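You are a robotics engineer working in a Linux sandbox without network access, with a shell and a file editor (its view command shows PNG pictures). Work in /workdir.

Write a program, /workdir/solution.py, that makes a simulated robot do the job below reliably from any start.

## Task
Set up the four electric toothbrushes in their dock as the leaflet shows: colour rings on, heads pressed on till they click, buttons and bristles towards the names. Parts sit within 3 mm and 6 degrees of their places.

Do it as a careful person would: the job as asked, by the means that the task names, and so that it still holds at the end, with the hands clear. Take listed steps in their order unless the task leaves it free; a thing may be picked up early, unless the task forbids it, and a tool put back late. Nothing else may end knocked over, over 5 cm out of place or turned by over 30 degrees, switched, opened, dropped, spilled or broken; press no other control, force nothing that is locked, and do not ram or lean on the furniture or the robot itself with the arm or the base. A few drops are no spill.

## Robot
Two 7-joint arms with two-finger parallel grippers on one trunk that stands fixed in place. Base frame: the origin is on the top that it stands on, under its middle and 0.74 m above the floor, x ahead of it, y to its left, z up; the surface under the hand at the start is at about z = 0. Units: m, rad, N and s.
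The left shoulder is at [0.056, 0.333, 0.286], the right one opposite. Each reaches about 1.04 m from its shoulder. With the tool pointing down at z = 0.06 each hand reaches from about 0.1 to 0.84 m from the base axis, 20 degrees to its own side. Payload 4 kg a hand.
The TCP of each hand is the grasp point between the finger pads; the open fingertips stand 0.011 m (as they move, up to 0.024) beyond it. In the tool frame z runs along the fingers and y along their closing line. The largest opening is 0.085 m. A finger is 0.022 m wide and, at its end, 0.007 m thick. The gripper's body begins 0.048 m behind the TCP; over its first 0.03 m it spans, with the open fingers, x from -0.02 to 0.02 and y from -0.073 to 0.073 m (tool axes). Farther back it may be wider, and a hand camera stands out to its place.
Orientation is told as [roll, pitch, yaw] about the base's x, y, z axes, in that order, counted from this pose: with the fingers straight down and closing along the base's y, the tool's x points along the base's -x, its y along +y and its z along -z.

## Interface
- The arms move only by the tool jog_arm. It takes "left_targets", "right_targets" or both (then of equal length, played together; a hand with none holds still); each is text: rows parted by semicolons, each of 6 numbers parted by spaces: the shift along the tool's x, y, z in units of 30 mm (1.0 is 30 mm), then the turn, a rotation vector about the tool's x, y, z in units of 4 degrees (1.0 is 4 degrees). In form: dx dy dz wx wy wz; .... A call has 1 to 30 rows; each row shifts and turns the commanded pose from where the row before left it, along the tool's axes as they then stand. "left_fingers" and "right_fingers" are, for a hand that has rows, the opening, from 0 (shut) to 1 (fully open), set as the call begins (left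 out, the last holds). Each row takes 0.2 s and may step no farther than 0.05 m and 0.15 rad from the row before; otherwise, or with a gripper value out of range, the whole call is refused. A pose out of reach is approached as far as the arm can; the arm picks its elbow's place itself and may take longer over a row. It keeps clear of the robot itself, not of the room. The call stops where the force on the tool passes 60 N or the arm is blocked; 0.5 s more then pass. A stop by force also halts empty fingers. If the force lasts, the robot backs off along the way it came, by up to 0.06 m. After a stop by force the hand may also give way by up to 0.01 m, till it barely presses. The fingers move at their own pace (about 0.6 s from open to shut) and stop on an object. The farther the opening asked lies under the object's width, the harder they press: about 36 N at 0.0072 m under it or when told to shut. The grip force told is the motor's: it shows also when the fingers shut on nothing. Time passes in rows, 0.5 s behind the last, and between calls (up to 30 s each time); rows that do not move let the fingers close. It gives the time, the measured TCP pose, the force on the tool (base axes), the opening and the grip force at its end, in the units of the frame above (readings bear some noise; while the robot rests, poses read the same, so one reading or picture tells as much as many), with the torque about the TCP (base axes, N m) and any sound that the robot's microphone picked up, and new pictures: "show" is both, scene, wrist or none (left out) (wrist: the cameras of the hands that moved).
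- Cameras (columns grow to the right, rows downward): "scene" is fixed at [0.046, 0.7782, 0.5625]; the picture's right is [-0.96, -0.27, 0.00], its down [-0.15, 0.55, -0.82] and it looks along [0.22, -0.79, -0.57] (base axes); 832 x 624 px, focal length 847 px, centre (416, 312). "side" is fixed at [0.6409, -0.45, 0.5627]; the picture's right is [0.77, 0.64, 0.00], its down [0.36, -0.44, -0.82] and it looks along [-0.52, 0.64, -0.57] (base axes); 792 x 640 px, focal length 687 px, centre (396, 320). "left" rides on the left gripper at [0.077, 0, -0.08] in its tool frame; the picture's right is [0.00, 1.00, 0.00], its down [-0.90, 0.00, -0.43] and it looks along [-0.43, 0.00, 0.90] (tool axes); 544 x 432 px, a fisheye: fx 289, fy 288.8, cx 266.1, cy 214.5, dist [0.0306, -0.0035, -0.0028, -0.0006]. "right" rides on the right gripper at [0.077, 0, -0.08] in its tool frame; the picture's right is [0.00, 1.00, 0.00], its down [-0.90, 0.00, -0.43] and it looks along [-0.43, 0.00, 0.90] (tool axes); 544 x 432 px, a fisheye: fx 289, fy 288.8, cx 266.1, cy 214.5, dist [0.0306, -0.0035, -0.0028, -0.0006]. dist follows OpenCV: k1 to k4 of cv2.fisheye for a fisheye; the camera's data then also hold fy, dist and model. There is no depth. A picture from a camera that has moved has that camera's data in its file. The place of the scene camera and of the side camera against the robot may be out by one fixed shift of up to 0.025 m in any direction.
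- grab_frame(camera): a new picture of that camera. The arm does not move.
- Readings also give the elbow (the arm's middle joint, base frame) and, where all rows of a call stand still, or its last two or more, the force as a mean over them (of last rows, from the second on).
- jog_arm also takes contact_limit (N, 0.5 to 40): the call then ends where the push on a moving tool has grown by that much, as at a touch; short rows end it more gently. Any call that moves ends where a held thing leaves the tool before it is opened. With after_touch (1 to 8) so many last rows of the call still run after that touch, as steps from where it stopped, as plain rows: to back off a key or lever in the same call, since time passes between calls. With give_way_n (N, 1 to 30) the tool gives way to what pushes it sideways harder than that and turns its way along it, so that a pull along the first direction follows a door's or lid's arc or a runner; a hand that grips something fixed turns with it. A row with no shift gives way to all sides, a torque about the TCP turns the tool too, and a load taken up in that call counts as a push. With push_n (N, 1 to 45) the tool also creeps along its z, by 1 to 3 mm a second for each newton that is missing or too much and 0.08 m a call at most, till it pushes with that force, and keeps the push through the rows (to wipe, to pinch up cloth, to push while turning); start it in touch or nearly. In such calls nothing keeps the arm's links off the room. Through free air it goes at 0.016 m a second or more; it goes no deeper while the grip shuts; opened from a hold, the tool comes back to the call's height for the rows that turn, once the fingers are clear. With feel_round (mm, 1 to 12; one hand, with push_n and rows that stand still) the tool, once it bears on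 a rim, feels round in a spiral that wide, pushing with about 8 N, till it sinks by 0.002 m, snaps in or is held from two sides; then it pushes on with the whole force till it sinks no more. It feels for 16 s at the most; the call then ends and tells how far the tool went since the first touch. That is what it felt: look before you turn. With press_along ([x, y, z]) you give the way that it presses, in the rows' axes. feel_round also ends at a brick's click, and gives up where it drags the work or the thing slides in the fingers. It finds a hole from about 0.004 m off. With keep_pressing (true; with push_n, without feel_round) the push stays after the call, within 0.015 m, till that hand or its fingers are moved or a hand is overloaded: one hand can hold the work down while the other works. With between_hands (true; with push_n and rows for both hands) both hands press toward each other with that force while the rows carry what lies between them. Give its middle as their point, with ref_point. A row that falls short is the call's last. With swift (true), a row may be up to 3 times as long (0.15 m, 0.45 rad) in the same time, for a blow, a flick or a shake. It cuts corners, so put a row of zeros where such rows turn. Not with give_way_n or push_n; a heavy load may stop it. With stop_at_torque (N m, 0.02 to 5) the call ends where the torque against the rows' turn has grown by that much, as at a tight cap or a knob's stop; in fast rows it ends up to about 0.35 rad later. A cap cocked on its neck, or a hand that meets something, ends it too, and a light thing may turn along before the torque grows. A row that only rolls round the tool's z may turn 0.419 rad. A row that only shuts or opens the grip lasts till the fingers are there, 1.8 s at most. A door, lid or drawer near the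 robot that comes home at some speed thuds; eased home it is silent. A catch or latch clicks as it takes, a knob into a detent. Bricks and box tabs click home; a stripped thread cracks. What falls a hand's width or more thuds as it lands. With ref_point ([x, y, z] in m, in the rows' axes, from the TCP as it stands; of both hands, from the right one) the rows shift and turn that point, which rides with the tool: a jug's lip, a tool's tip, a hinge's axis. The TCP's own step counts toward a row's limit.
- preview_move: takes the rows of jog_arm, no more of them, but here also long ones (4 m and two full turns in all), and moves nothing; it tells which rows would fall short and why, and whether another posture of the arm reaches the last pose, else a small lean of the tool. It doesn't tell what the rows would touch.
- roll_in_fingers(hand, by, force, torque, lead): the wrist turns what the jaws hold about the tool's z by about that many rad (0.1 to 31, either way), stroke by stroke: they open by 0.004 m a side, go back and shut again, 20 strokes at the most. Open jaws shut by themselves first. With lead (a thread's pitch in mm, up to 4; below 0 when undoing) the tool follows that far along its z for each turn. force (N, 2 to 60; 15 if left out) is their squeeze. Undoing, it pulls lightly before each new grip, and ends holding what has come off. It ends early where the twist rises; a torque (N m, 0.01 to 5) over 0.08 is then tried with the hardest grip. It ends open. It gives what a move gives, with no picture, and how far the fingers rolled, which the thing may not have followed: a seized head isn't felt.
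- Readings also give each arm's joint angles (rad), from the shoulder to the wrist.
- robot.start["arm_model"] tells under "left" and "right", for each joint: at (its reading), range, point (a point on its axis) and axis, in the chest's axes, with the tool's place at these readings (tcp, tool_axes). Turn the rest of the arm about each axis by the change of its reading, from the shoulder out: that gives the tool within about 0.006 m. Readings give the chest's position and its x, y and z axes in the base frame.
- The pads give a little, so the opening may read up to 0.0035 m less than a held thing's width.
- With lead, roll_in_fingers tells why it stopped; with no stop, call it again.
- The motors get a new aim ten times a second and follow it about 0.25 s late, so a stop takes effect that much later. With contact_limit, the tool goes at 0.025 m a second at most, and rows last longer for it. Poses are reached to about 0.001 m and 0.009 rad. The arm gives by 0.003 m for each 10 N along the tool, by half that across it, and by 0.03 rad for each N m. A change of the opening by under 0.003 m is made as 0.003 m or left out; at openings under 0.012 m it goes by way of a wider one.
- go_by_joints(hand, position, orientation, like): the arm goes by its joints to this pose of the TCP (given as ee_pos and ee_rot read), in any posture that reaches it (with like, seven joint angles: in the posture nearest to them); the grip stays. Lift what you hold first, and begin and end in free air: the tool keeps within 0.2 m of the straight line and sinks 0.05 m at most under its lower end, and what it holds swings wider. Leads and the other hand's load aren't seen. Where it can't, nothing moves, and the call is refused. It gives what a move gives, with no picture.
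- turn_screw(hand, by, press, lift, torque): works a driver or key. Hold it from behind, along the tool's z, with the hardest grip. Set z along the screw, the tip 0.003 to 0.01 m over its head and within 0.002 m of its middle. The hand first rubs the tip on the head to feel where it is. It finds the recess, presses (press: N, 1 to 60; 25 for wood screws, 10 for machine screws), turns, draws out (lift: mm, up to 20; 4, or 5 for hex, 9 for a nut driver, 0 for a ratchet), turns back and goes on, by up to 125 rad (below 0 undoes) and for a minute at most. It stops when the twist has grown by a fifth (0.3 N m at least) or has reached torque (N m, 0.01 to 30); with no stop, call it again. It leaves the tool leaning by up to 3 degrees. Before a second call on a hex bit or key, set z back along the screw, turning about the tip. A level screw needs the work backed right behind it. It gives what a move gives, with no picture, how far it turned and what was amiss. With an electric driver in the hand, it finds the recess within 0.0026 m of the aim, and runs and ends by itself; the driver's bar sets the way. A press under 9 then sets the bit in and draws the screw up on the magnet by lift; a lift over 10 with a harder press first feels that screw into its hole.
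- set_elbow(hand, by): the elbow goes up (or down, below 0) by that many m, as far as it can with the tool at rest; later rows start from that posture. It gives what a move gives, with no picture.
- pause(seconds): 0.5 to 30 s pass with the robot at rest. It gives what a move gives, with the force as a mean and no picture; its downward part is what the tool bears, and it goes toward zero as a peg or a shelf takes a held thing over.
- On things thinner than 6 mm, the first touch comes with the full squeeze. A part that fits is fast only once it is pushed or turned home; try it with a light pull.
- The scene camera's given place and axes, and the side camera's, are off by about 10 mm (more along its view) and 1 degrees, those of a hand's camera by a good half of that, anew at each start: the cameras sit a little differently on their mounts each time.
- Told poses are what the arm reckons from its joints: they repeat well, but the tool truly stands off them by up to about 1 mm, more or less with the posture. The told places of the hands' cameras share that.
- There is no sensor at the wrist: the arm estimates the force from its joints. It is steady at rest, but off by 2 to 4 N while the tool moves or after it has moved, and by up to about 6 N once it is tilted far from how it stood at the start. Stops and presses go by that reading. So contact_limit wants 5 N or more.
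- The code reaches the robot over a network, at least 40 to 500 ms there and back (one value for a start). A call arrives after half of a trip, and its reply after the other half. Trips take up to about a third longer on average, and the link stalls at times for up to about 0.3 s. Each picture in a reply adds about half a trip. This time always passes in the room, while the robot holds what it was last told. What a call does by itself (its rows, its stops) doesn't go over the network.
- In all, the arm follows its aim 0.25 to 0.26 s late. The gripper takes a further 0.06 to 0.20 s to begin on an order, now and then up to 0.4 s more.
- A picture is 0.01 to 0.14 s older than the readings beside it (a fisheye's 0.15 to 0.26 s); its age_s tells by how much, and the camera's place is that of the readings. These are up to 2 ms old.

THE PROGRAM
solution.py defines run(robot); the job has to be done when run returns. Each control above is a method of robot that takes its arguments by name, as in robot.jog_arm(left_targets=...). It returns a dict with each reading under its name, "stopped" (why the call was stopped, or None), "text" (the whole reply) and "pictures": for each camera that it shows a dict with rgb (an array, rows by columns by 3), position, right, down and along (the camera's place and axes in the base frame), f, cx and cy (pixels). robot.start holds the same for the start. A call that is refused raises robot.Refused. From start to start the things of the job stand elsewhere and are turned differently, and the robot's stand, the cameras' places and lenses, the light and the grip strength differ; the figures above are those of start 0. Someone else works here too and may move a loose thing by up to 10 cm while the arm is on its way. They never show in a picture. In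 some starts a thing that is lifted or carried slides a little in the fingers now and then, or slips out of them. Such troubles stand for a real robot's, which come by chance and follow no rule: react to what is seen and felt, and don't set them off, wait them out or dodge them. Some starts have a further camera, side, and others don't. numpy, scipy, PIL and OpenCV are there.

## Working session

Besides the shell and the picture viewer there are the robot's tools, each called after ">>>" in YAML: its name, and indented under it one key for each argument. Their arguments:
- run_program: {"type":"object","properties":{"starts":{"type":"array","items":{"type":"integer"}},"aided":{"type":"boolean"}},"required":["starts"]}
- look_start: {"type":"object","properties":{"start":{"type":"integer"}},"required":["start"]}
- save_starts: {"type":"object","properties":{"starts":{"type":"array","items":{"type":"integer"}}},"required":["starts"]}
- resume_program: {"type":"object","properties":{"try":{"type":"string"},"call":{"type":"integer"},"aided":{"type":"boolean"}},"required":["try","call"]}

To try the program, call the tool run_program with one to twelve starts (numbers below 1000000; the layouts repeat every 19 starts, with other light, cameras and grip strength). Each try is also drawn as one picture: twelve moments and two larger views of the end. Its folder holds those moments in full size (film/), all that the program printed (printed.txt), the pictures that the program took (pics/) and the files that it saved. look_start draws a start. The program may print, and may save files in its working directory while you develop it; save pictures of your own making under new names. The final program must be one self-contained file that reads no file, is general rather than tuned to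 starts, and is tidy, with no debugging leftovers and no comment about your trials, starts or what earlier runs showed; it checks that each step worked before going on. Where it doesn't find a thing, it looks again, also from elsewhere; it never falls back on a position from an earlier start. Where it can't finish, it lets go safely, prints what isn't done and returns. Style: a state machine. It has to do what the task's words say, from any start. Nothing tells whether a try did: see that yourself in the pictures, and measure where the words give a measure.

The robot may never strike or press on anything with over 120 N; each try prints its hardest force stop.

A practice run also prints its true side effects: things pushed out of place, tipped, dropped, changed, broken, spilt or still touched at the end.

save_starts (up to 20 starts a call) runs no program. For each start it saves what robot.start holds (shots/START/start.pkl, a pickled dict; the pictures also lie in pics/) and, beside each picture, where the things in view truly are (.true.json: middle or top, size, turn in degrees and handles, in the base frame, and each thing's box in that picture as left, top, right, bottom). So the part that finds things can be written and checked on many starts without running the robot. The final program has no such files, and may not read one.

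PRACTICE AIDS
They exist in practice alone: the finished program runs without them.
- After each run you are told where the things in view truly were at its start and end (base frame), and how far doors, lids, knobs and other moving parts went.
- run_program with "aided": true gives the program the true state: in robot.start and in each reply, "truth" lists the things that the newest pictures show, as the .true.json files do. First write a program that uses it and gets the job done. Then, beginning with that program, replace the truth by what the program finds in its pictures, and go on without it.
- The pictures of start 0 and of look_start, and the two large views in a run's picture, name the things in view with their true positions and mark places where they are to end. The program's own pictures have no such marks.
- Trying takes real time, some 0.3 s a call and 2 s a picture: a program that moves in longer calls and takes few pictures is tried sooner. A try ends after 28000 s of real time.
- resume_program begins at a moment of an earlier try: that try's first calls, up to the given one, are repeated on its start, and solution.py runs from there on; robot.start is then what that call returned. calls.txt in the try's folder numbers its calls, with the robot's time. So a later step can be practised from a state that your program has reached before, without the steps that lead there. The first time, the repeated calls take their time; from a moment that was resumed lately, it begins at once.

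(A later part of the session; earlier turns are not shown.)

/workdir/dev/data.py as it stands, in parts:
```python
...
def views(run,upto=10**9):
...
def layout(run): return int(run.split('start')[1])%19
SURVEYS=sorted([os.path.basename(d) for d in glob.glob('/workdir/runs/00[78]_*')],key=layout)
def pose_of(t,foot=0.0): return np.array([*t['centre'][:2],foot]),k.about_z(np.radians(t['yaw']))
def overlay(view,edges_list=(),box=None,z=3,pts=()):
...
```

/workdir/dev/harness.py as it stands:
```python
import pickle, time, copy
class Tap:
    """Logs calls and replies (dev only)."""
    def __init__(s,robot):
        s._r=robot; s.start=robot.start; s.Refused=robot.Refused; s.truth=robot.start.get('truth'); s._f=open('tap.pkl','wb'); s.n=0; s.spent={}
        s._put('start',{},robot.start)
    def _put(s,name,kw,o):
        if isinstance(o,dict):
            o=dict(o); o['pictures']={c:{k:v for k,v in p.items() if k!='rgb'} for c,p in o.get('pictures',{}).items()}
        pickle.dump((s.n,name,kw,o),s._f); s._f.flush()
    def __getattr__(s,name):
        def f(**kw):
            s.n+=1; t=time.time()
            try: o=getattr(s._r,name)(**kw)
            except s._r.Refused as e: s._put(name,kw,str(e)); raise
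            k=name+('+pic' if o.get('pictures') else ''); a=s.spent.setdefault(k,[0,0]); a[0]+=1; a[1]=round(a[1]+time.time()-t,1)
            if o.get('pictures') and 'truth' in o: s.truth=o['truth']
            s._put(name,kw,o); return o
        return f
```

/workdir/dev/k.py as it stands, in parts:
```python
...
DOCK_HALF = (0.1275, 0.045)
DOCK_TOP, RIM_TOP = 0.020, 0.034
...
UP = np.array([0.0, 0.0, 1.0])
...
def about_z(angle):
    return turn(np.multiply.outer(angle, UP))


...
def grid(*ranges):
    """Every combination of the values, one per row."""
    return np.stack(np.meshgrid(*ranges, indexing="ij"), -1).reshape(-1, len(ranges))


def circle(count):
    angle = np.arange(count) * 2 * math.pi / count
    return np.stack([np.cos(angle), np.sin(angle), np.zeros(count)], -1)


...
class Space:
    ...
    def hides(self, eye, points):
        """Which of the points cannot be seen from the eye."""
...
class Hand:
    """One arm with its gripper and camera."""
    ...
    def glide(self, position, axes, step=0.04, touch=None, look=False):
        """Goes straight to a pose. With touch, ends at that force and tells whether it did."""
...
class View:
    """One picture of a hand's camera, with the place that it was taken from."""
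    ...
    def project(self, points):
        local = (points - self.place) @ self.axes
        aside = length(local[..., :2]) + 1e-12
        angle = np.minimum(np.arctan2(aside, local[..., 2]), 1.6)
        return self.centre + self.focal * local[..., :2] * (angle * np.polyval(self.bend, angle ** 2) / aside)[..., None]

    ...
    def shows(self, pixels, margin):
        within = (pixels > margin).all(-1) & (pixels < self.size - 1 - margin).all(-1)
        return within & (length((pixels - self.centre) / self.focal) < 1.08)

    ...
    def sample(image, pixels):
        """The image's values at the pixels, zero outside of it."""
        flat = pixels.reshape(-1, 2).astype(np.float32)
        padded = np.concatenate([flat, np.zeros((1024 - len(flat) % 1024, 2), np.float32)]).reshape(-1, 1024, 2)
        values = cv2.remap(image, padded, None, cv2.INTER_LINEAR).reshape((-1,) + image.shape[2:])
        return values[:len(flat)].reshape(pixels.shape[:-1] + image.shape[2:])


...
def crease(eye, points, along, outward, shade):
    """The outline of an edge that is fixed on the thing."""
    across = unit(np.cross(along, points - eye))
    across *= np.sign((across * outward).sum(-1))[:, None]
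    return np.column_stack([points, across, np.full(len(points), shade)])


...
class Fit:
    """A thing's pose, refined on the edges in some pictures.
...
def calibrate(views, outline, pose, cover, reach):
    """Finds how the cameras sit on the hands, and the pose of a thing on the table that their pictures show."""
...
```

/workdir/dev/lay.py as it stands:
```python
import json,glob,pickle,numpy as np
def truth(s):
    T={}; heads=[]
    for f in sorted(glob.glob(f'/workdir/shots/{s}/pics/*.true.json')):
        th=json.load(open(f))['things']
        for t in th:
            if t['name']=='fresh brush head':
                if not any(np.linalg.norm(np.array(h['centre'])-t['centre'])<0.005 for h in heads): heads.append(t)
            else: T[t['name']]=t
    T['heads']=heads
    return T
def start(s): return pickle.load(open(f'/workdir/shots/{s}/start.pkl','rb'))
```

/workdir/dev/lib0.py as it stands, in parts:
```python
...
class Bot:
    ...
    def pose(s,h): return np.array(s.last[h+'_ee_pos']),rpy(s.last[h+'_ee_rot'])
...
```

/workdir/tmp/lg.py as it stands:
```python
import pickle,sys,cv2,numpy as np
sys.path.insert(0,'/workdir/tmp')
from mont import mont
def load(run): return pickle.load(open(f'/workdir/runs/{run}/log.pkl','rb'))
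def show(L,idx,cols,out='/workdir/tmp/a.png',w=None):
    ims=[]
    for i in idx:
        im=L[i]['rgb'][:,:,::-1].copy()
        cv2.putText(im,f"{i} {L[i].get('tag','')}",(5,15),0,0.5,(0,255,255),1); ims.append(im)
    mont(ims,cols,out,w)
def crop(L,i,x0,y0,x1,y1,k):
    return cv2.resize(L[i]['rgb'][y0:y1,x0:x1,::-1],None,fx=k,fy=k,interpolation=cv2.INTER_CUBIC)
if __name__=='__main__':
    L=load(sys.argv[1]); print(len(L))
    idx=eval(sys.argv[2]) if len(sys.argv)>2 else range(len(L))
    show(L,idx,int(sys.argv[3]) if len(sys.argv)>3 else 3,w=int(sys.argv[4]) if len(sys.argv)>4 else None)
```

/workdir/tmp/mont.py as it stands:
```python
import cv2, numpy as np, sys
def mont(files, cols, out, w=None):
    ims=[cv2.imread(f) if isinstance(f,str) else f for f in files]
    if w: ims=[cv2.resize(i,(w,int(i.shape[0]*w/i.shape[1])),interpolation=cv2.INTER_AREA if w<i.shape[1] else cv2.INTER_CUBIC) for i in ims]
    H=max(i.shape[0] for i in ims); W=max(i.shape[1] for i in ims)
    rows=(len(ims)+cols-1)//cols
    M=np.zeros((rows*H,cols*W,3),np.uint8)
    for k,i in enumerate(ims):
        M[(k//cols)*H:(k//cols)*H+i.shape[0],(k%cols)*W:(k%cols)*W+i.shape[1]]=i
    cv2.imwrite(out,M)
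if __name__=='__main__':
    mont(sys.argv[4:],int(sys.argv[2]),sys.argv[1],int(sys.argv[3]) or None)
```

```bash
cd /workdir; cat >> src/e_fit.py <<'EOF'


def slab_outline(eye, half, corner, height, shade=1):
    """The silhouette of a flat block with rounded corners."""
    spokes = np.concatenate([circle(24), np.repeat(circle(4), 14, 0)]).round(9)
    slide = np.where(spokes == 0, np.append(np.zeros(24), np.tile(np.linspace(-1, 1, 14), 4))[:, None], np.sign(spokes))
    points = slide * [half[0] - corner, half[1] - corner, 0] + corner * spokes
    points[:, 2] = np.where(((eye - points) * spokes).sum(-1) > 0, 0.3 * height, 0.9 * height)
    return crease(eye, points, np.cross(UP, spokes), spokes, shade)


def dock_body_outline(eye):
    return slab_outline(eye, DOCK_HALF, 0.027, DOCK_TOP)
EOF
cat src/*.py > dev/k.py
cat > tmp/t4.py <<'EOF'
import sys,time; sys.path[:0]=['/workdir/dev','/workdir/tmp']
from data import *; from k import *; from mont import mont
np.set_printoptions(precision=1,suppress=True,linewidth=200)
ims=[];M={}
for run in SURVEYS:
    H,V=views(run); T=shot_truth(layout(run)); p0=pose_of(T['toothbrush dock']); t=time.time()
    p=calibrate(V,dock_body_outline,(p0[0]+[0.005,-0.004,0],p0[1]@about_z(0.04)),None,14)
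    m=[h.mount for h in H.values()]
    p=calibrate(V,dock_outline,p,None,4)
    f=Fit(dock_outline,p,V,[1e-3]*2+[1e-5]*3+[0.01],reach=2)
    print(layout(run),(p[0]-p0[0])*1000,H['left'].mount*1000,H['right'].mount*1000,f'{f.support:.2f}',np.abs(np.array([h.mount for h in H.values()])-m).max(0)*1000)
    M[run]={s:h.mount for s,h in H.items()}
    f=Fit(dock_body_outline,p,V,[1e-6]*6,reach=2)
    e=max(f.edges,key=lambda e:len(e.pixels)); ims.append(overlay(e.view,[e],z=2))
pickle.dump(M,open('/workdir/tmp/mounts.pkl','wb'))
mont(ims[:8],4,'/workdir/tmp/a.png')
EOF
python tmp/t4.py
cat > tmp/t6.py <<'EOF'
import sys,time; sys.path[:0]=['/workdir/dev','/workdir/tmp']
from data import *; from k import *; from mont import mont
M=pickle.load(open('/workdir/tmp/mounts.pkl','rb')); D={}
for run in SURVEYS:
    H,V=views(run); T=shot_truth(layout(run))
    for s,h in H.items(): h.mount=M[run][s]
    G=grid(np.arange(0.1,0.45,0.01),np.arange(-0.3,0.3,0.01),[0.0])
    for v in V:
        def col(P):
            P=np.atleast_2d(P); uv=v.project(P); ok=v.shows(uv,3)&~v.gripper.hides(v.place,P); return np.log(v.sample(v.smooth,uv)[ok]+8)
        tab=col(G)
        if len(tab)<300: continue
        ref=np.median(tab,0)
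        def add(n,P):
            c=col(P)-ref
            D.setdefault(n,[]).append(np.c_[c[:,0]-c[:,1],c[:,2]-c[:,1],c.mean(1)])
        D.setdefault('ref',[]).append(np.array([[ref[0]-ref[1],ref[2]-ref[1],ref.mean()]]))
        add('table',G[::9])
        for n,t in T.items():
            if n=='heads':
                for h in t: p,R=pose_of(h,0.012); add('bristle',p+R@[0,-0.006,0.073]); add('stem',p+R@[0,0.002,0.025])
                if len(t)==4:
                    c=np.mean([h['centre'] for h in t],0)*[1,1,0]; add('holder',c+grid([-0.04,0,0.04],[-0.015,0.018],[0.012])@R.T)
            elif 'handle' in n: p,R=pose_of(t); add(n.split()[0],p+np.outer([0.03,0.06,0.1,0.115],UP))
            elif 'ring' in n: p,R=pose_of(t); add(n.split()[0],p+circle(8)*0.007+UP*0.007)
            elif 'dock' in n: p,R=pose_of(t); add('dock',p+grid([-0.06,0,0.06],[-0.015,0.03],[0.02])@R.T)
            elif 'leaflet' in n: p,R=pose_of(t); add('leaflet',p+(grid([-0.15,-0.05,0.05,0.15],[-0.0965],[0])[:,None]+np.outer([0.1,0.4,0.7],[0,0.155,0.265])).reshape(-1,3)@R.T)
COL=dict(table=(60,90,140),black=(0,0,0),white=(160,160,160),pink=(180,120,255),green=(0,180,0),red=(0,0,255),purple=(180,0,150),yellow=(0,200,220),blue=(255,80,0),bristle=(255,220,0),holder=(0,140,255),dock=(120,90,60))
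im=np.full((700,1400,3),255,np.uint8)
for n,d in D.items():
    d=np.concatenate(d); print(f'{n:8s}',*[np.round(np.percentile(d[:,i],[5,25,50,75,95]),2) for i in range(3)])
    if n in COL:
        for a,b,l in d[np.random.default_rng(0).permutation(len(d))[:700]]:
            cv2.circle(im,(int(380+a*300),int(400-b*300)),1,COL[n],-1); cv2.circle(im,(int(1080+a*250),int(300-l*200)),1,COL[n],-1)
cv2.imwrite('/workdir/tmp/b.png',im)
EOF
python tmp/t6.py
```

```text
0 [-1.  -0.6  0. ] [-0.4  1.1  7.6  1.  -0.9 12.8] [ 2.6  1.5 -2.5 -3.6  2.3 -2.3] 0.73 [1.4 0.5 1.2 1.  1.7 2.1]
1 [-0.4  1.  -0. ] [ 1.4  4.1 -5.8 -8.4  5.1 -2.8] [ 2.9  3.1  2.8 -7.9  5.9 -6.4] 0.73 [0.3 0.6 2.2 0.4 0.4 0.8]
2 [ 2.2 -0.6  0. ] [ 1.6  0.1  2.2 -1.7 -2.  -7.8] [-3.6 -0.4  3.4 -2.4  0.3  8.5] 0.69 [2.1 0.4 3.3 0.3 2.5 5. ]
3 [-0.4 -0.6  0. ] [ 2.3  2.3  1.8 -1.9  8.8 -9.9] [-3.1 -1.3 -0.9 -2.  -3.9 -5.4] 0.75 [0.8 1.  0.9 1.2 1.  2.2]
4 [0.2 0.4 0. ] [-2.   2.4  7.  -7.6 -0.1  4.3] [-0.5  1.   7.5 -0.5  3.3  6.3] 0.79 [1.1 0.6 2.2 1.2 2.4 1.6]
5 [ 0.7  0.5 -0. ] [ -2.5   9.7  -2.8  -8.5  -8.9 -10.3] [ 3.   1.8 -4.6  1.  -1.5 -7.2] 0.79 [1.7 1.5 0.6 3.4 2.6 3.3]
6 [ 0.5  0.  -0. ] [-0.5  3.5 -6.9 -3.9 12.  -2.9] [ 1.7  0.4  8.1  1.2  6.  -4.5] 0.70 [0.9 0.7 1.2 1.8 2.3 1.9]
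7 [-0.7 -0.9  0. ] [ 0.  -2.3 -1.4  2.7  1.9  3.5] [ -0.1   2.2   9.   -4.8   1.3 -10. ] 0.71 [0.8 0.5 1.7 0.7 1.4 1.3]
8 [-0.2 -0.4  0. ] [-4.   1.4  4.1 -7.2 -7.  -1.5] [-0.7  1.  -4.9  0.5 -0.   1.4] 0.80 [0.2 0.7 1.7 0.5 1.1 0.8]
9 [-0.1 -0.5  0. ] [-1.8  0.   3.2  1.7 -4.3 -3.6] [-3.2  1.   3.6 -2.4 -3.2 -8.5] 0.71 [0.3 0.3 1.4 1.4 1.6 2.1]
10 [ 0.7  1.4 -0. ] [ 4.5  0.  -4.3  3.9  2.7  8.9] [ 7.6  4.8  1.6 -8.1 12.8  1.3] 0.78 [1.2 0.2 1.9 1.  1.7 0.6]
11 [-1.3 -0.6  0. ] [ 0.7 -1.4  4.6  6.  -3.2  4.9] [-0.5 -4.9  2.8  9.6 -1.5  3.2] 0.75 [0.5 0.4 1.7 1.3 0.9 1.7]
12 [ 0.8 -0.4 -0.1] [  0.4   5.1 -13.5  -7.3  -7.8   5. ] [ 5.3 -0.7  0.1  6.7  4.9  8.1] 0.72 [2.6 1.4 7.  2.3 5.  3.4]
13 [-0.8  0.2  0. ] [ 2.5  2.2 -2.2 -2.2  0.6 -2.7] [-2.8  0.8 -1.5  1.8 -0.8 -0. ] 0.82 [0.7 0.6 2.6 0.3 0.9 1.6]
14 [ 0.1 -1.2 -0.1] [ -4.6  -1.3 -10.   -1.8  -6.4  -1. ] [ 4.   2.4 -8.1 -5.1  8.6 12.3] 0.73 [0.8 0.8 4.  1.2 3.  3.8]
ref      [0.24 0.28 0.31 0.35 0.4 ] [-0.4  -0.32 -0.29 -0.25 -0.19] [4.15 4.41 4.6  4.73 4.85]
table    [-0.33 -0.03  0.    0.02  0.06] [-0.07 -0.02 -0.    0.03  0.28] [-0.41 -0.14  0.    0.19  0.75]
dock     [-0.39 -0.36 -0.34 -0.32 -0.3 ] [0.23 0.25 0.28 0.3  0.33] [0.53 0.62 0.69 0.77 1.03]
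black    [-0.3  -0.24 -0.17 -0.07  0.06] [0.03 0.16 0.22 0.26 0.31] [-1.88 -1.48 -1.22 -0.87  0.12]
red      [0.17 0.33 0.44 0.55 0.72] [-0.04  0.02  0.06  0.09  0.14] [-0.71 -0.44 -0.22 -0.04  0.31]
white    [-0.33 -0.3  -0.28 -0.24 -0.21] [0.15 0.19 0.22 0.25 0.3 ] [0.45 0.65 0.77 0.89 1.24]
purple   [-0.08 -0.02  0.01  0.04  0.09] [0.35 0.44 0.5  0.57 0.65] [-0.33 -0.11  0.04  0.2   0.59]
pink     [-0.13  0.04  0.16  0.28  0.4 ] [0.3  0.35 0.37 0.4  0.43] [-0.07  0.28  0.49  0.63  1.16]
yellow   [-0.22 -0.19 -0.15 -0.12 -0.05] [-0.6  -0.41 -0.31 -0.23 -0.13] [-0.13  0.12  0.27  0.38  0.56]
green    [-0.85 -0.79 -0.73 -0.66 -0.34] [-0.38 -0.3  -0.22 -0.13  0.19] [-0.33  0.02  0.25  0.46  0.87]
blue     [-0.52 -0.43 -0.37 -0.3  -0.2 ] [0.28 0.39 0.45 0.51 0.57] [-0.4  -0.11  0.05  0.22  0.51]
leaflet  [-0.34 -0.3  -0.28 -0.25 -0.2 ] [0.16 0.19 0.22 0.24 0.29] [0.11 0.61 0.76 0.92 1.17]
bristle  [-0.73 -0.64 -0.57 -0.51 -0.38] [0.25 0.3  0.34 0.37 0.4 ] [0.31 0.46 0.54 0.63 0.87]
stem     [-0.43 -0.3  -0.27 -0.24 -0.2 ] [0.11 0.17 0.21 0.25 0.31] [0.51 0.65 0.74 0.84 1.11]
holder   [-0.34 -0.23 -0.2  -0.17 -0.13] [-0.13 -0.06  0.    0.07  0.23] [0.46 0.57 0.66 0.77 1.01]
```

View /workdir/tmp/b.png

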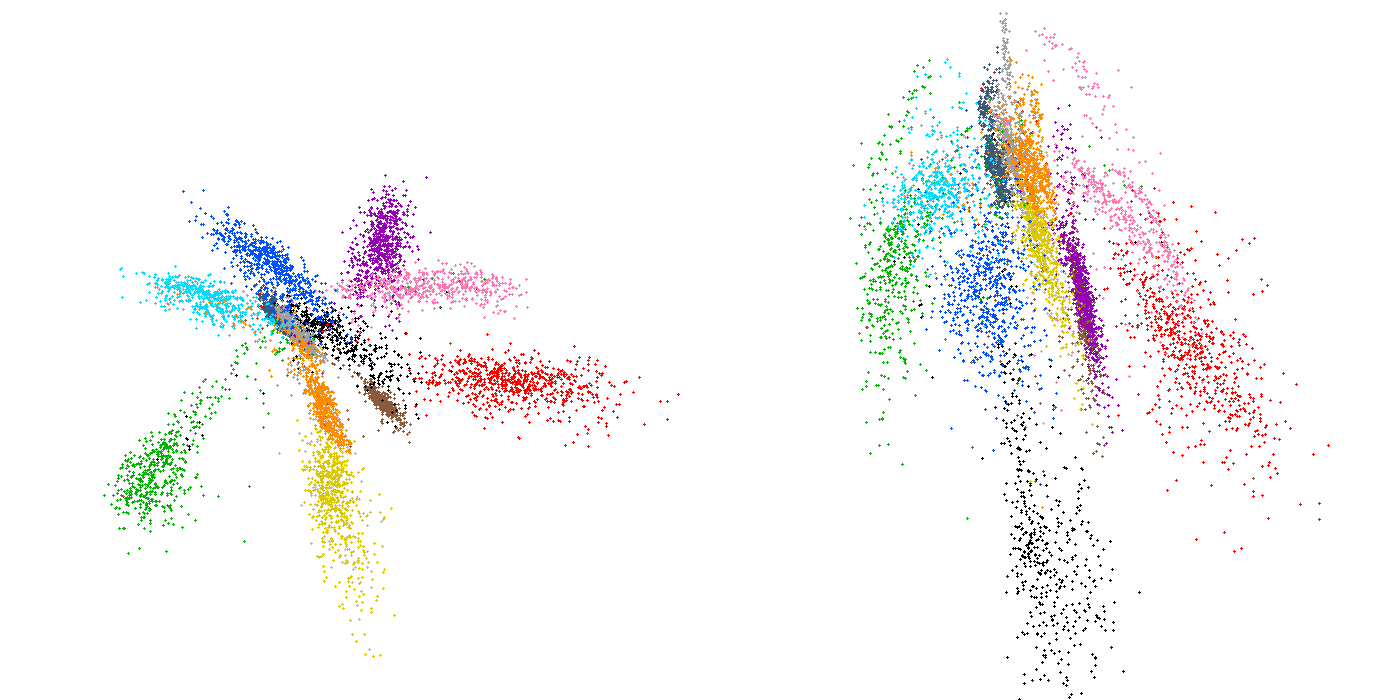

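```bash
cd /workdir; python - <<'EOF'
import sys; sys.path.insert(0,'/workdir/tmp')
from lg import *
L=load('005_start9'); print([(i,l.get('tag')) for i,l in enumerate(L)]); print(L[0].keys())
show(L,range(len(L)),5,w=380)
EOF
```

```text
[(0, 'hover'), (1, 'around'), (2, 'grip'), (3, 'lift'), (4, 'over'), (5, 'in'), (6, 'placed'), (7, 'ringhover'), (8, 'touch'), (9, 'ring held'), (10, 'ring over'), (11, 'ring on'), (12, 'ring left'), (13, 'head hover'), (14, 'head around'), (15, 'head grip'), (16, 'head held'), (17, 'head over'), (18, 'head on'), (19, 'pressed'), (20, 'end')]
dict_keys(['position', 'right', 'down', 'along', 'f', 'cx', 'cy', 'fy', 'dist', 'model', 'age_s', 'rgb', 'tag', 'cam', 'read', 'truth'])
```

View /workdir/tmp/a.png

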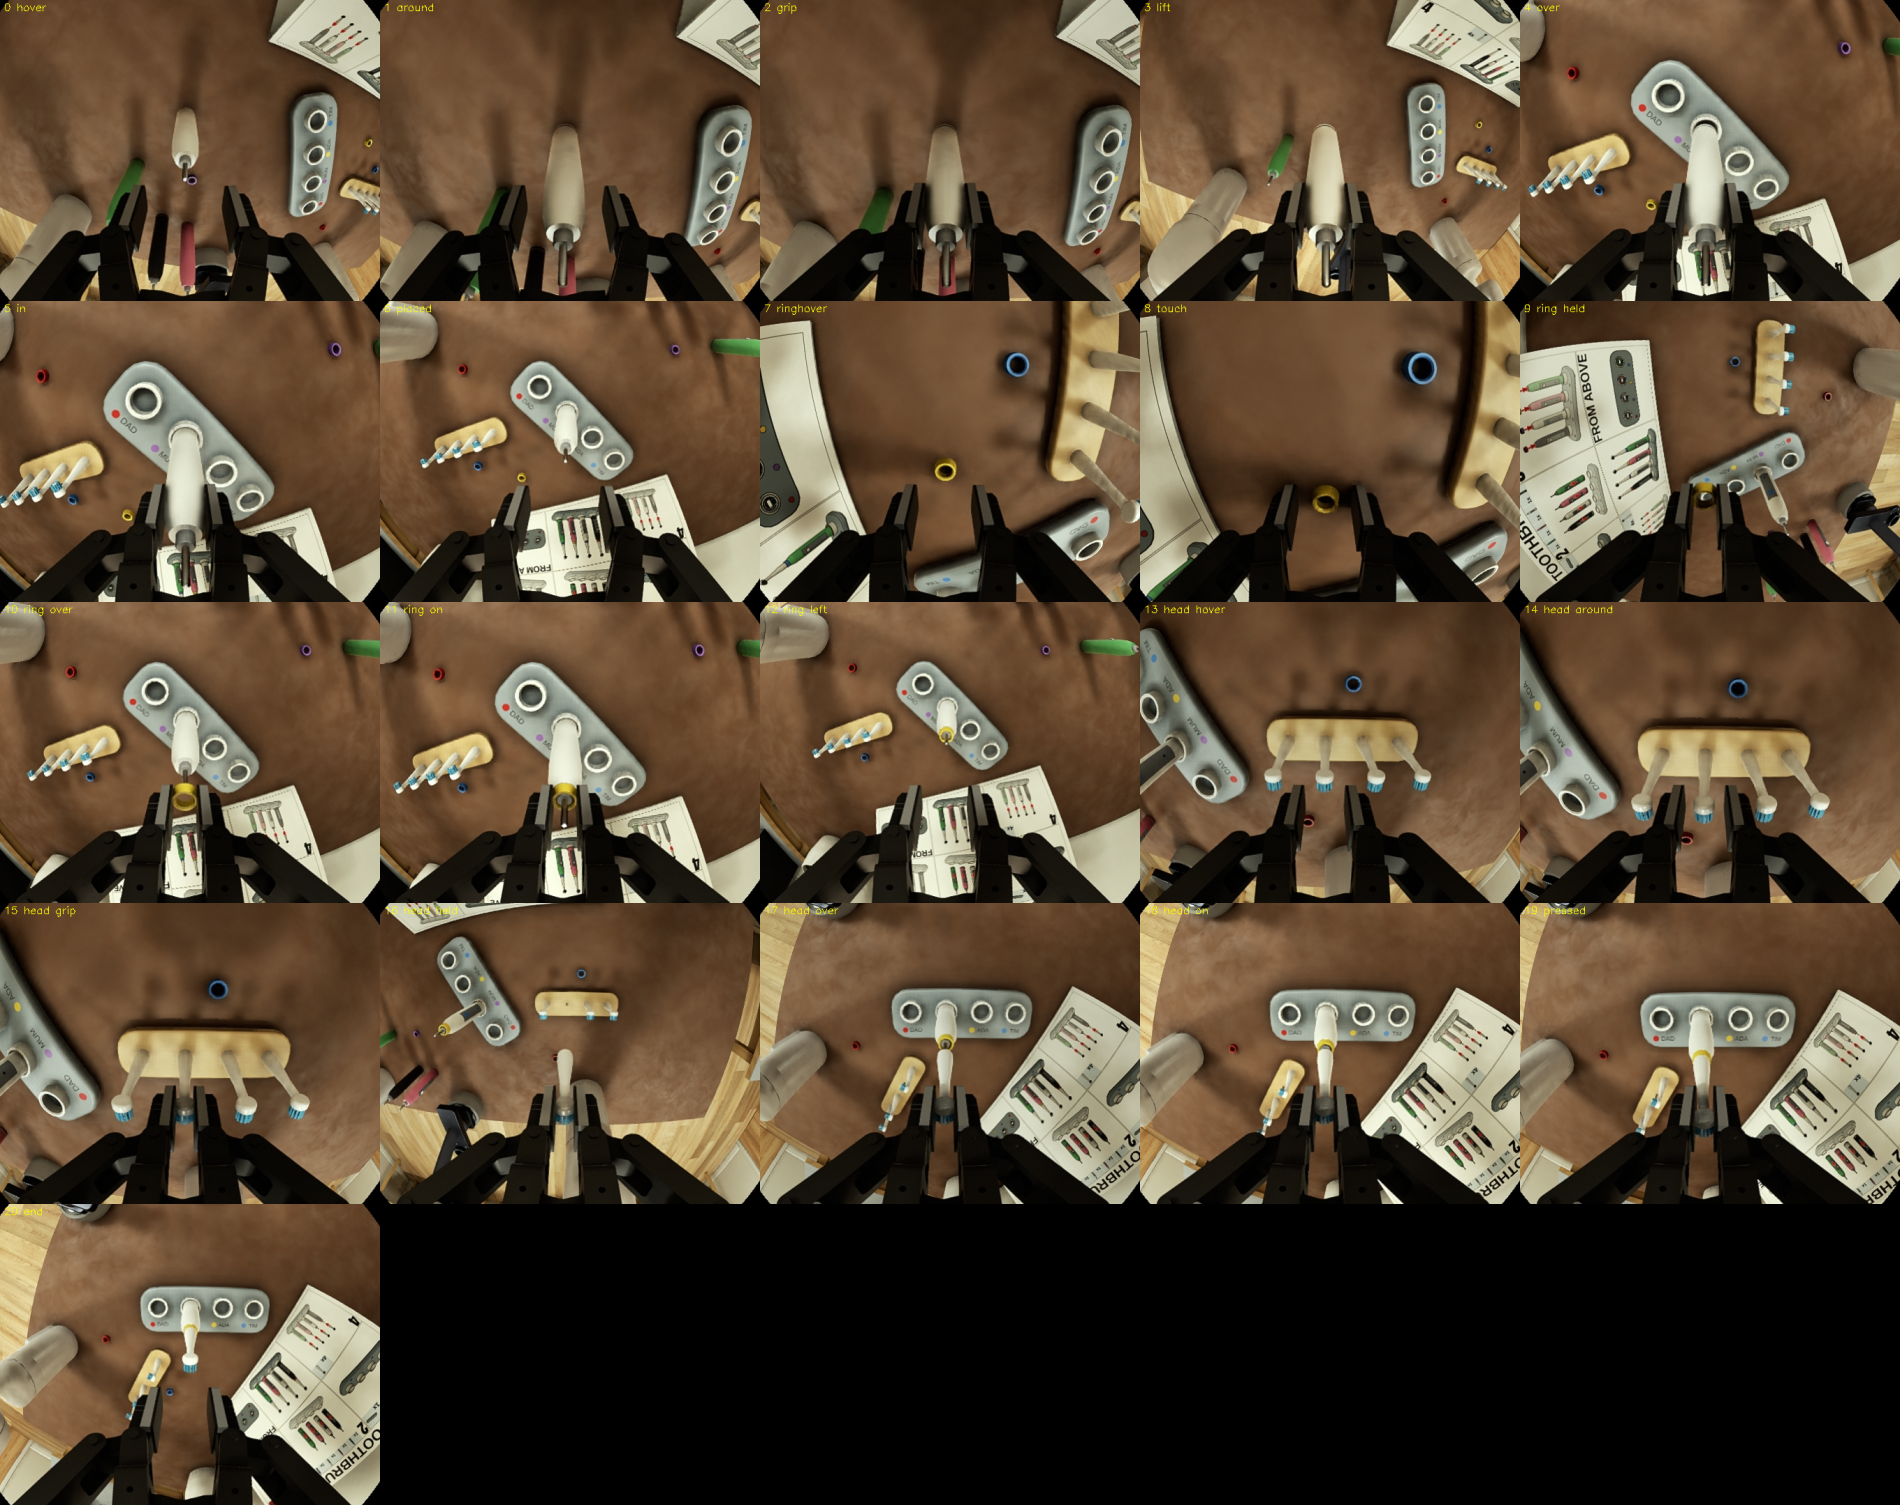

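```bash
cd /workdir; cat runs/005_start9/calls.txt | tr '\n' ';'; echo; ls runs/005_start9/pics/*.png | xargs -n1 basename | tr '\n' ' '; python - <<'EOF'
import sys; sys.path.insert(0,'/workdir/tmp')
from lg import *
L=load('005_start9')
for i,l in enumerate(L): print(i,l['tag'],l['read'].get('t'),l['read'].get('right_ee_pos'))
EOF
```

```text
1 4.7 s jog_arm;2 5.6 s jog_arm;3 11.8 s go_by_joints;4 13.7 s jog_arm;5 14.8 s jog_arm;6 16.0 s pause;7 16.2 s grab_frame;8 18.0 s jog_arm;9 19.2 s pause;10 19.4 s grab_frame;11 21.4 s jog_arm;12 22.5 s pause;13 22.7 s grab_frame;14 24.9 s jog_arm;15 26.1 s pause;16 26.3 s grab_frame;17 35.6 s go_by_joints;18 37.3 s jog_arm;19 38.5 s pause;20 38.6 s grab_frame;21 41.5 s jog_arm;22 42.7 s pause;23 42.9 s grab_frame;24 44.7 s jog_arm;25 46.2 s jog_arm;26 47.4 s pause;27 47.6 s grab_frame;28 48.6 s jog_arm;29 61.0 s go_by_joints;30 62.7 s jog_arm;31 64.4 s jog_arm;32 65.5 s pause;33 65.7 s grab_frame;34 69.4 s jog_arm;35 70.6 s pause;36 70.8 s grab_frame;37 71.8 s jog_arm;38 73.7 s jog_arm;39 75.8 s jog_arm;40 77.0 s pause;41 77.2 s grab_frame;42 89.7 s go_by_joints;43 91.0 s jog_arm;44 92.2 s pause;45 92.3 s grab_frame;46 96.1 s jog_arm;47 97.2 s pause;48 97.6 s grab_frame;49 99.6 s jog_arm;50 101.5 s jog_arm;51 102.7 s pause;52 102.9 s grab_frame;53 110.6 s go_by_joints;54 112.4 s jog_arm;55 113.9 s jog_arm;56 115.1 s pause;57 115.2 s grab_frame;58 116.8 s jog_arm;59 118.0 s pause;60 118.2 s grab_frame;61 120.2 s jog_arm;62 121.4 s pause;63 121.6 s grab_frame;64 123.8 s jog_arm;65 125.5 s jog_arm;66 126.7 s pause;67 126.9 s grab_frame;68 132.3 s go_by_joints;69 133.6 s jog_arm;70 134.8 s pause;71 135.0 s grab_frame;72 137.9 s jog_arm;73 139.1 s pause;74 139.3 s grab_frame;75 140.3 s jog_arm;76 142.6 s jog_arm;77 144.9 s jog_arm;78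 147.2 s jog_arm;79 148.3 s pause;80 148.5 s grab_frame;81 150.9 s jog_arm;82 152.6 s jog_arm;83 153.7 s pause;84 153.9 s grab_frame;
000_left.png 000_right.png 000_scene.png 000_side.png 009_right.png 013_right.png 016_right.png 020_right.png 025_right.png 029_right.png 034_right.png 041_right.png 045_right.png 051_right.png 056_right.png 060_right.png 065_right.png 071_right.png 075_right.png 078_right.png 083_right.png 088_right.png 091_right.png 099_right.png 103_right.png 0 hover 16.0 [0.3281, 0.1505, 0.2104]
1 around 19.2 [0.3279, 0.1498, 0.1285]
2 grip 22.5 [0.3279, 0.1497, 0.1284]
3 lift 26.1 [0.328, 0.1497, 0.32]
4 over 38.5 [0.2879, -0.1011, 0.1721]
5 in 42.7 [0.2882, -0.1011, 0.1481]
6 placed 47.4 [0.2879, -0.1015, 0.2602]
7 ringhover 65.5 [0.3999, -0.2251, 0.0602]
8 touch 70.6 [0.4002, -0.2251, 0.0231]
9 ring held 77.0 [0.3988, -0.2247, 0.2796]
10 ring over 92.2 [0.2883, -0.1019, 0.2224]
11 ring on 97.2 [0.2882, -0.102, 0.186]
12 ring left 102.7 [0.2874, -0.102, 0.3002]
13 head hover 115.1 [0.2906, -0.2811, 0.1299]
14 head around 118.0 [0.2911, -0.2811, 0.097]
15 head grip 121.4 [0.2911, -0.2811, 0.097]
16 head held 126.7 [0.2906, -0.2807, 0.3303]
17 head over 134.8 [0.2879, -0.1021, 0.2796]
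18 head on 139.1 [0.2875, -0.102, 0.2654]
19 pressed 148.3 [0.2907, -0.099, 0.2419]
20 end 153.7 [0.2868, -0.1036, 0.3155]
```

```bash
cd /workdir; cat > solution.py <<'EOF'
import sys,re,time
sys.path.insert(0,'/workdir/dev')
from k import *
from harness import Tap
def run(robot):
    np.set_printoptions(precision=1,suppress=True,linewidth=200)
    import pickle
    st=pickle.load(open('/workdir/shots/9/start.pkl','rb'))
    if 'arm_model' not in robot.start: robot.start['arm_model']=st['arm_model']
    robot=Tap(robot)
    R=Hand(robot,'right'); p0,ax=R.pose; z=p0[2]
    top,low={0.17:(0.167,0.1555),0.22:(0.220,0.183),0.28:(0.280,0.268)}[round(z,2)]
    offs=(0.0008,0.0014,0.002,0.003) if z<0.2 or z>0.25 else (0.001,0.002,0.003)
    for d in offs:
        o=f'{d*1000:.1f}:'
        for nm,u in (('+x',ax[:,0]),('-x',-ax[:,0]),('+y',ax[:,1]),('-y',-ax[:,1])):
            p=p0*[1,1,0]+u*d
            R.glide(p+UP*top,ax)
            t=R.glide(p+UP*low,ax,touch=6)
            o+=f" {nm} {int(t)} z{R.pose[0][2]*1000:.1f} F{R.force@ax}"
            R.glide(R.aim[0]*[1,1,0]+UP*top,ax)
        print(o)
    R.glide(p0,ax,look=True)
EOF
```

```text
(no output)
```

>>> resume_program:
  try: "005_start9"
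  call: 19

```text
start 9: the program ran to its end; ended at 88 s after 49 calls; force stops 0; side effects: tb handle2 is still touched; picture: runs/009_start9/film.png
truly, at the start (base frame, m): toothbrush dock middle [0.318, -0.093, 0.017], turned 30.0 degrees; black toothbrush handle middle [0.114, 0.137, 0.085], turned -86.0 degrees; red brush ring middle [0.163, -0.258, 0.004], turned 88.0 degrees; white toothbrush handle middle [0.328, 0.15, 0.085], turned -119.0 degrees; purple brush ring middle [0.224, 0.109, 0.004], turned 168.0 degrees; pink toothbrush handle middle [0.107, 0.082, 0.085], turned -26.0 degrees; yellow brush ring middle [0.4, -0.225, 0.004], turned 132.0 degrees; green toothbrush handle middle [0.224, 0.205, 0.085], turned -106.0 degrees; blue brush ring middle [0.352, -0.308, 0.004], turned -89.0 degrees; fresh brush head middle [0.288, -0.241, 0.05], turned -89.0 degrees; fresh brush head middle [0.289, -0.281, 0.05], turned -89.0 degrees; fresh brush head middle [0.289, -0.321, 0.05], turned -89.0 degrees; fresh brush head middle [0.29, -0.361, 0.05], turned -89.0 degrees; leaflet middle [0.582, -0.132, 0.133], turned -86.0 degrees; snake plant middle [0.645, -0.59, 0.25], turned -90.0 degrees; tenth socket switch middle [0.809, -0.485, 0.287], turned to 7.0 degrees (shut -7.0, open 7.0)
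truly, at the end (base frame, m): toothbrush dock middle [0.318, -0.093, 0.017], turned 30.0 degrees; black toothbrush handle middle [0.114, 0.137, 0.085], turned -86.0 degrees; red brush ring middle [0.163, -0.258, 0.004], turned 88.0 degrees; white toothbrush handle middle [0.288, -0.101, 0.129], turned 29.0 degrees; purple brush ring middle [0.224, 0.109, 0.004], turned 168.0 degrees; pink toothbrush handle middle [0.107, 0.082, 0.085], turned -26.0 degrees; yellow brush ring middle [0.4, -0.225, 0.004], turned 132.0 degrees; green toothbrush handle middle [0.224, 0.205, 0.085], turned -106.0 degrees; blue brush ring middle [0.352, -0.308, 0.004], turned -89.0 degrees; fresh brush head middle [0.288, -0.241, 0.05], turned -89.0 degrees; fresh brush head middle [0.289, -0.281, 0.05], turned -89.0 degrees; fresh brush head middle [0.289, -0.321, 0.05], turned -89.0 degrees; fresh brush head middle [0.29, -0.361, 0.05], turned -89.0 degrees; brush head holder middle [0.291, -0.301, 0.014], turned -89.0 degrees; leaflet middle [0.582, -0.132, 0.133], turned -86.0 degrees
truly, parts that move: tenth socket switch turns from -7 (shut) to 7 (open) degrees: 7 at the start, 7 to 7 on the way, 7 at the end; ninth socket switch turns from -7 (shut) to 7 (open) degrees: -7 at the start, -7 to -7 on the way, -7 at the end
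0.8: +x 0 z155.8 F[-2.5  1.2  1.2] -x 0 z155.0 F[0.8 1.3 2.3] +y 0 z155.3 F[-2.3  0.8  0.8] -y 0 z155.3 F[ 1.2 -0.6  0.8]
1.4: +x 0 z155.5 F[-0.5  2.2  1.4] -x 0 z155.4 F[-0.5  0.9  0.8] +y 0 z154.9 F[-1.  -0.5  1.7] -y 0 z155.7 F[-0.7  1.6  1.8]
2.0: +x 0 z155.4 F[-2.6  0.6  2. ] -x 1 z162.1 F[-0.6  0.4 -0.8] +y 1 z160.1 F[-0.2 -0.3  0.3] -y 0 z155.4 F[-0.5  1.2  1.1]
3.0: +x 0 z154.6 F[-2.6 -2.4  1.6] -x 1 z162.1 F[-1.4 -0.9  0.9] +y 1 z162.3 F[-1.   0.7 -1.3] -y 1 z162.1 F[0.6 0.8 0.8]
```

>>> resume_program:
  try: "005_start9"
  call: 44

```text
start 9: the program ran to its end; ended at 143 s after 37 calls; force stops 0; side effects: tb ring3 is still touched; picture: runs/010_start9/film.png
truly, at the start (base frame, m): toothbrush dock middle [0.318, -0.093, 0.017], turned 30.0 degrees; black toothbrush handle middle [0.114, 0.137, 0.085], turned -86.0 degrees; red brush ring middle [0.163, -0.258, 0.004], turned 88.0 degrees; white toothbrush handle middle [0.328, 0.15, 0.085], turned -119.0 degrees; purple brush ring middle [0.224, 0.109, 0.004], turned 168.0 degrees; pink toothbrush handle middle [0.107, 0.082, 0.085], turned -26.0 degrees; yellow brush ring middle [0.4, -0.225, 0.004], turned 132.0 degrees; green toothbrush handle middle [0.224, 0.205, 0.085], turned -106.0 degrees; blue brush ring middle [0.352, -0.308, 0.004], turned -89.0 degrees; fresh brush head middle [0.288, -0.241, 0.05], turned -89.0 degrees; fresh brush head middle [0.289, -0.281, 0.05], turned -89.0 degrees; fresh brush head middle [0.289, -0.321, 0.05], turned -89.0 degrees; fresh brush head middle [0.29, -0.361, 0.05], turned -89.0 degrees; leaflet middle [0.582, -0.132, 0.133], turned -86.0 degrees; snake plant middle [0.645, -0.59, 0.25], turned -90.0 degrees; tenth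 socket switch middle [0.809, -0.485, 0.287], turned to 7.0 degrees (shut -7.0, open 7.0)
truly, at the end (base frame, m): toothbrush dock middle [0.318, -0.093, 0.017], turned 30.0 degrees; black toothbrush handle middle [0.114, 0.137, 0.085], turned -86.0 degrees; red brush ring middle [0.163, -0.258, 0.004], turned 88.0 degrees; white toothbrush handle middle [0.289, -0.101, 0.105], turned 30.0 degrees; purple brush ring middle [0.224, 0.109, 0.004], turned 168.0 degrees; pink toothbrush handle middle [0.107, 0.082, 0.085], turned -26.0 degrees; yellow brush ring middle [0.289, -0.102, 0.201], turned 25.0 degrees; green toothbrush handle middle [0.224, 0.205, 0.085], turned -106.0 degrees; blue brush ring middle [0.352, -0.308, 0.004], turned -89.0 degrees; fresh brush head middle [0.288, -0.241, 0.05], turned -89.0 degrees; fresh brush head middle [0.289, -0.281, 0.05], turned -89.0 degrees; fresh brush head middle [0.289, -0.321, 0.05], turned -89.0 degrees; fresh brush head middle [0.29, -0.361, 0.05], turned -89.0 degrees; brush head holder middle [0.291, -0.301, 0.014], turned -89.0 degrees; leaflet middle [0.582, -0.132, 0.133], turned -86.0 degrees
truly, parts that move: tenth socket switch turns from -7 (shut) to 7 (open) degrees: 7 at the start, 7 to 7 on the way, 7 at the end
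1.0: +x 1 z186.1 F[-0.9  1.2 -0.5] -x 1 z185.9 F[-0.5 -0.1 -0.3] +y 1 z185.9 F[-1.8 -0.  -1.3] -y 1 z185.9 F[-0.3  1.3 -0.5]
2.0: +x 1 z185.9 F[-2.2  0.5  0.3] -x 1 z193.4 F[-1.3  0.2  0.1] +y 1 z186.0 F[-0.8  1.2  0.4] -y 1 z193.9 F[-0.9  1.5  0. ]
3.0: +x 1 z193.8 F[-0.5  1.2  0.6] -x 1 z193.9 F[-1.   1.1  0. ] +y 1 z185.9 F[-0.9  0.1 -0.1] -y 1 z193.7 F[-2.5  0.5  0.3]
```

>>> resume_program:
  try: "005_start9"
  call: 70

```text
start 9: the program ran to its end; ended at 185 s after 49 calls; force stops 0; side effects: tb head2 is still touched; picture: runs/011_start9/film.png
truly, at the start (base frame, m): toothbrush dock middle [0.318, -0.093, 0.017], turned 30.0 degrees; black toothbrush handle middle [0.114, 0.137, 0.085], turned -86.0 degrees; red brush ring middle [0.163, -0.258, 0.004], turned 88.0 degrees; white toothbrush handle middle [0.328, 0.15, 0.085], turned -119.0 degrees; purple brush ring middle [0.224, 0.109, 0.004], turned 168.0 degrees; pink toothbrush handle middle [0.107, 0.082, 0.085], turned -26.0 degrees; yellow brush ring middle [0.4, -0.225, 0.004], turned 132.0 degrees; green toothbrush handle middle [0.224, 0.205, 0.085], turned -106.0 degrees; blue brush ring middle [0.352, -0.308, 0.004], turned -89.0 degrees; fresh brush head middle [0.288, -0.241, 0.05], turned -89.0 degrees; fresh brush head middle [0.289, -0.281, 0.05], turned -89.0 degrees; fresh brush head middle [0.289, -0.321, 0.05], turned -89.0 degrees; fresh brush head middle [0.29, -0.361, 0.05], turned -89.0 degrees; leaflet middle [0.582, -0.132, 0.133], turned -86.0 degrees; snake plant middle [0.645, -0.59, 0.25], turned -90.0 degrees; tenth socket switch middle [0.809, -0.485, 0.287], turned to 7.0 degrees (shut -7.0, open 7.0)
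truly, at the end (base frame, m): toothbrush dock middle [0.318, -0.093, 0.017], turned 30.0 degrees; black toothbrush handle middle [0.114, 0.137, 0.085], turned -86.0 degrees; red brush ring middle [0.163, -0.258, 0.004], turned 88.0 degrees; white toothbrush handle middle [0.287, -0.101, 0.105], turned 30.0 degrees; purple brush ring middle [0.224, 0.109, 0.004], turned 168.0 degrees; pink toothbrush handle middle [0.107, 0.082, 0.085], turned -26.0 degrees; yellow brush ring middle [0.287, -0.101, 0.164], turned 24.0 degrees; green toothbrush handle middle [0.224, 0.205, 0.085], turned -106.0 degrees; blue brush ring middle [0.352, -0.308, 0.004], turned -89.0 degrees; fresh brush head middle [0.288, -0.241, 0.05], turned -89.0 degrees; fresh brush head middle [0.29, -0.104, 0.234], turned 30.0 degrees; fresh brush head middle [0.289, -0.321, 0.05], turned -89.0 degrees; fresh brush head middle [0.29, -0.361, 0.05], turned -89.0 degrees; brush head holder middle [0.291, -0.301, 0.014], turned -89.0 degrees; leaflet middle [0.582, -0.132, 0.133], turned -86.0 degrees
truly, parts that move: tenth socket switch turns from -7 (shut) to 7 (open) degrees: 7 at the start, 7 to 7 on the way, 7 at the end
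0.8: +x 0 z267.9 F[-1.3  1.4  0.5] -x 0 z267.7 F[-0.2  1.1  0. ] +y 0 z268.3 F[-1.1  1.7 -0.1] -y 0 z268.1 F[-0.9  1.6 -1.5]
1.4: +x 0 z268.4 F[-0.2  2.  -0.5] -x 0 z268.4 F[-0.5  2.8  0.7] +y 0 z268.2 F[-0.6  1.7 -0.2] -y 0 z267.9 F[-0.6  1.7 -0.1]
2.0: +x 0 z267.9 F[0.5 1.8 0.3] -x 0 z268.3 F[-0.   0.4 -1.7] +y 1 z274.5 F[-0.3  0.4  0.7] -y 0 z267.6 F[-0.6  1.6 -0.2]
3.0: +x 1 z274.6 F[ 0.2  1.5 -1.7] -x 1 z274.3 F[-1.1  2.6 -0.5] +y 1 z274.3 F[-0.6  0.5 -1.3] -y 0 z267.4 F[ 1.6  0.1 -0.6]
```

```bash
cd /workdir; cat > tmp/old.py <<'EOF'
import sys; sys.path[:0]=['/workdir/dev','/workdir/tmp']
from data import *; from k import *; from mont import mont; import lg
class FH:
    def __init__(s,side): s.side=side; s.mount=np.zeros(6); s.opening=0.085
def old(run):
    L=lg.load(run); H={s:FH(s) for s in('left','right')}; V=[]
    for l in L:
        if l['cam'] not in H: V.append(None); continue
        h=H[l['cam']]; h.opening=l['read'].get(l['cam']+'_width',0.085); v=View(l,h); v.tag=l['tag']; v.truth=l['truth']; V.append(v)
    return H,V
def tr(v,name,near=None):
    c=[t for t in v.truth if name in t['name']]
    return min(c,key=lambda t:np.linalg.norm(np.array(t['centre'][:2])-near[:2])) if near is not None else c[0]
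EOF
cat > tmp/t7.py <<'EOF'
from old import *
np.set_printoptions(precision=1,suppress=True,linewidth=200)
H,V=old('005_start9'); T=shot_truth(9); p0=pose_of(T['toothbrush dock'])
W=[V[i] for i in (0,3,4,6,10,12,16,17,20)]
p=calibrate(W,dock_body_outline,p0,None,14); p=calibrate(W,dock_outline,p,None,4); print(H['right'].mount*1000,(p[0]-p0[0])*1000)
def crop(v,P,r,z):
    c=v.project(P).astype(int); return overlay(v,box=(c[0]-r[0],max(c[1]-r[1],0),c[0]+r[0],min(c[1]+r[1],432)),z=z)
def tool(v,q): return v.tool[0]+v.tool[1]@q
ims=[crop(V[3],tool(V[3],[0,0,0.005]),(45,135),3),crop(V[1],tool(V[1],[0,0,0.005]),(45,135),3),crop(V[0],tool(V[0],[0,0,0.1]),(27,75),5),crop(V[16],tool(V[16],[0,0,0.04]),(27,75),5),crop(V[10],tool(V[10],[0,0,0.07]),(27,75),5),crop(V[17],tool(V[17],[0,0,0.07]),(27,75),5),crop(V[20],tool(V[20],[0,0,0.14]),(27,75),5)]
mont(ims,7,'/workdir/tmp/a.png')
EOF
cd tmp; python t7.py
```

```text
[ 1.4 -4.  -5.1 -0.9 -4.  -6.3] [ 0.9  0.  -0. ]
```

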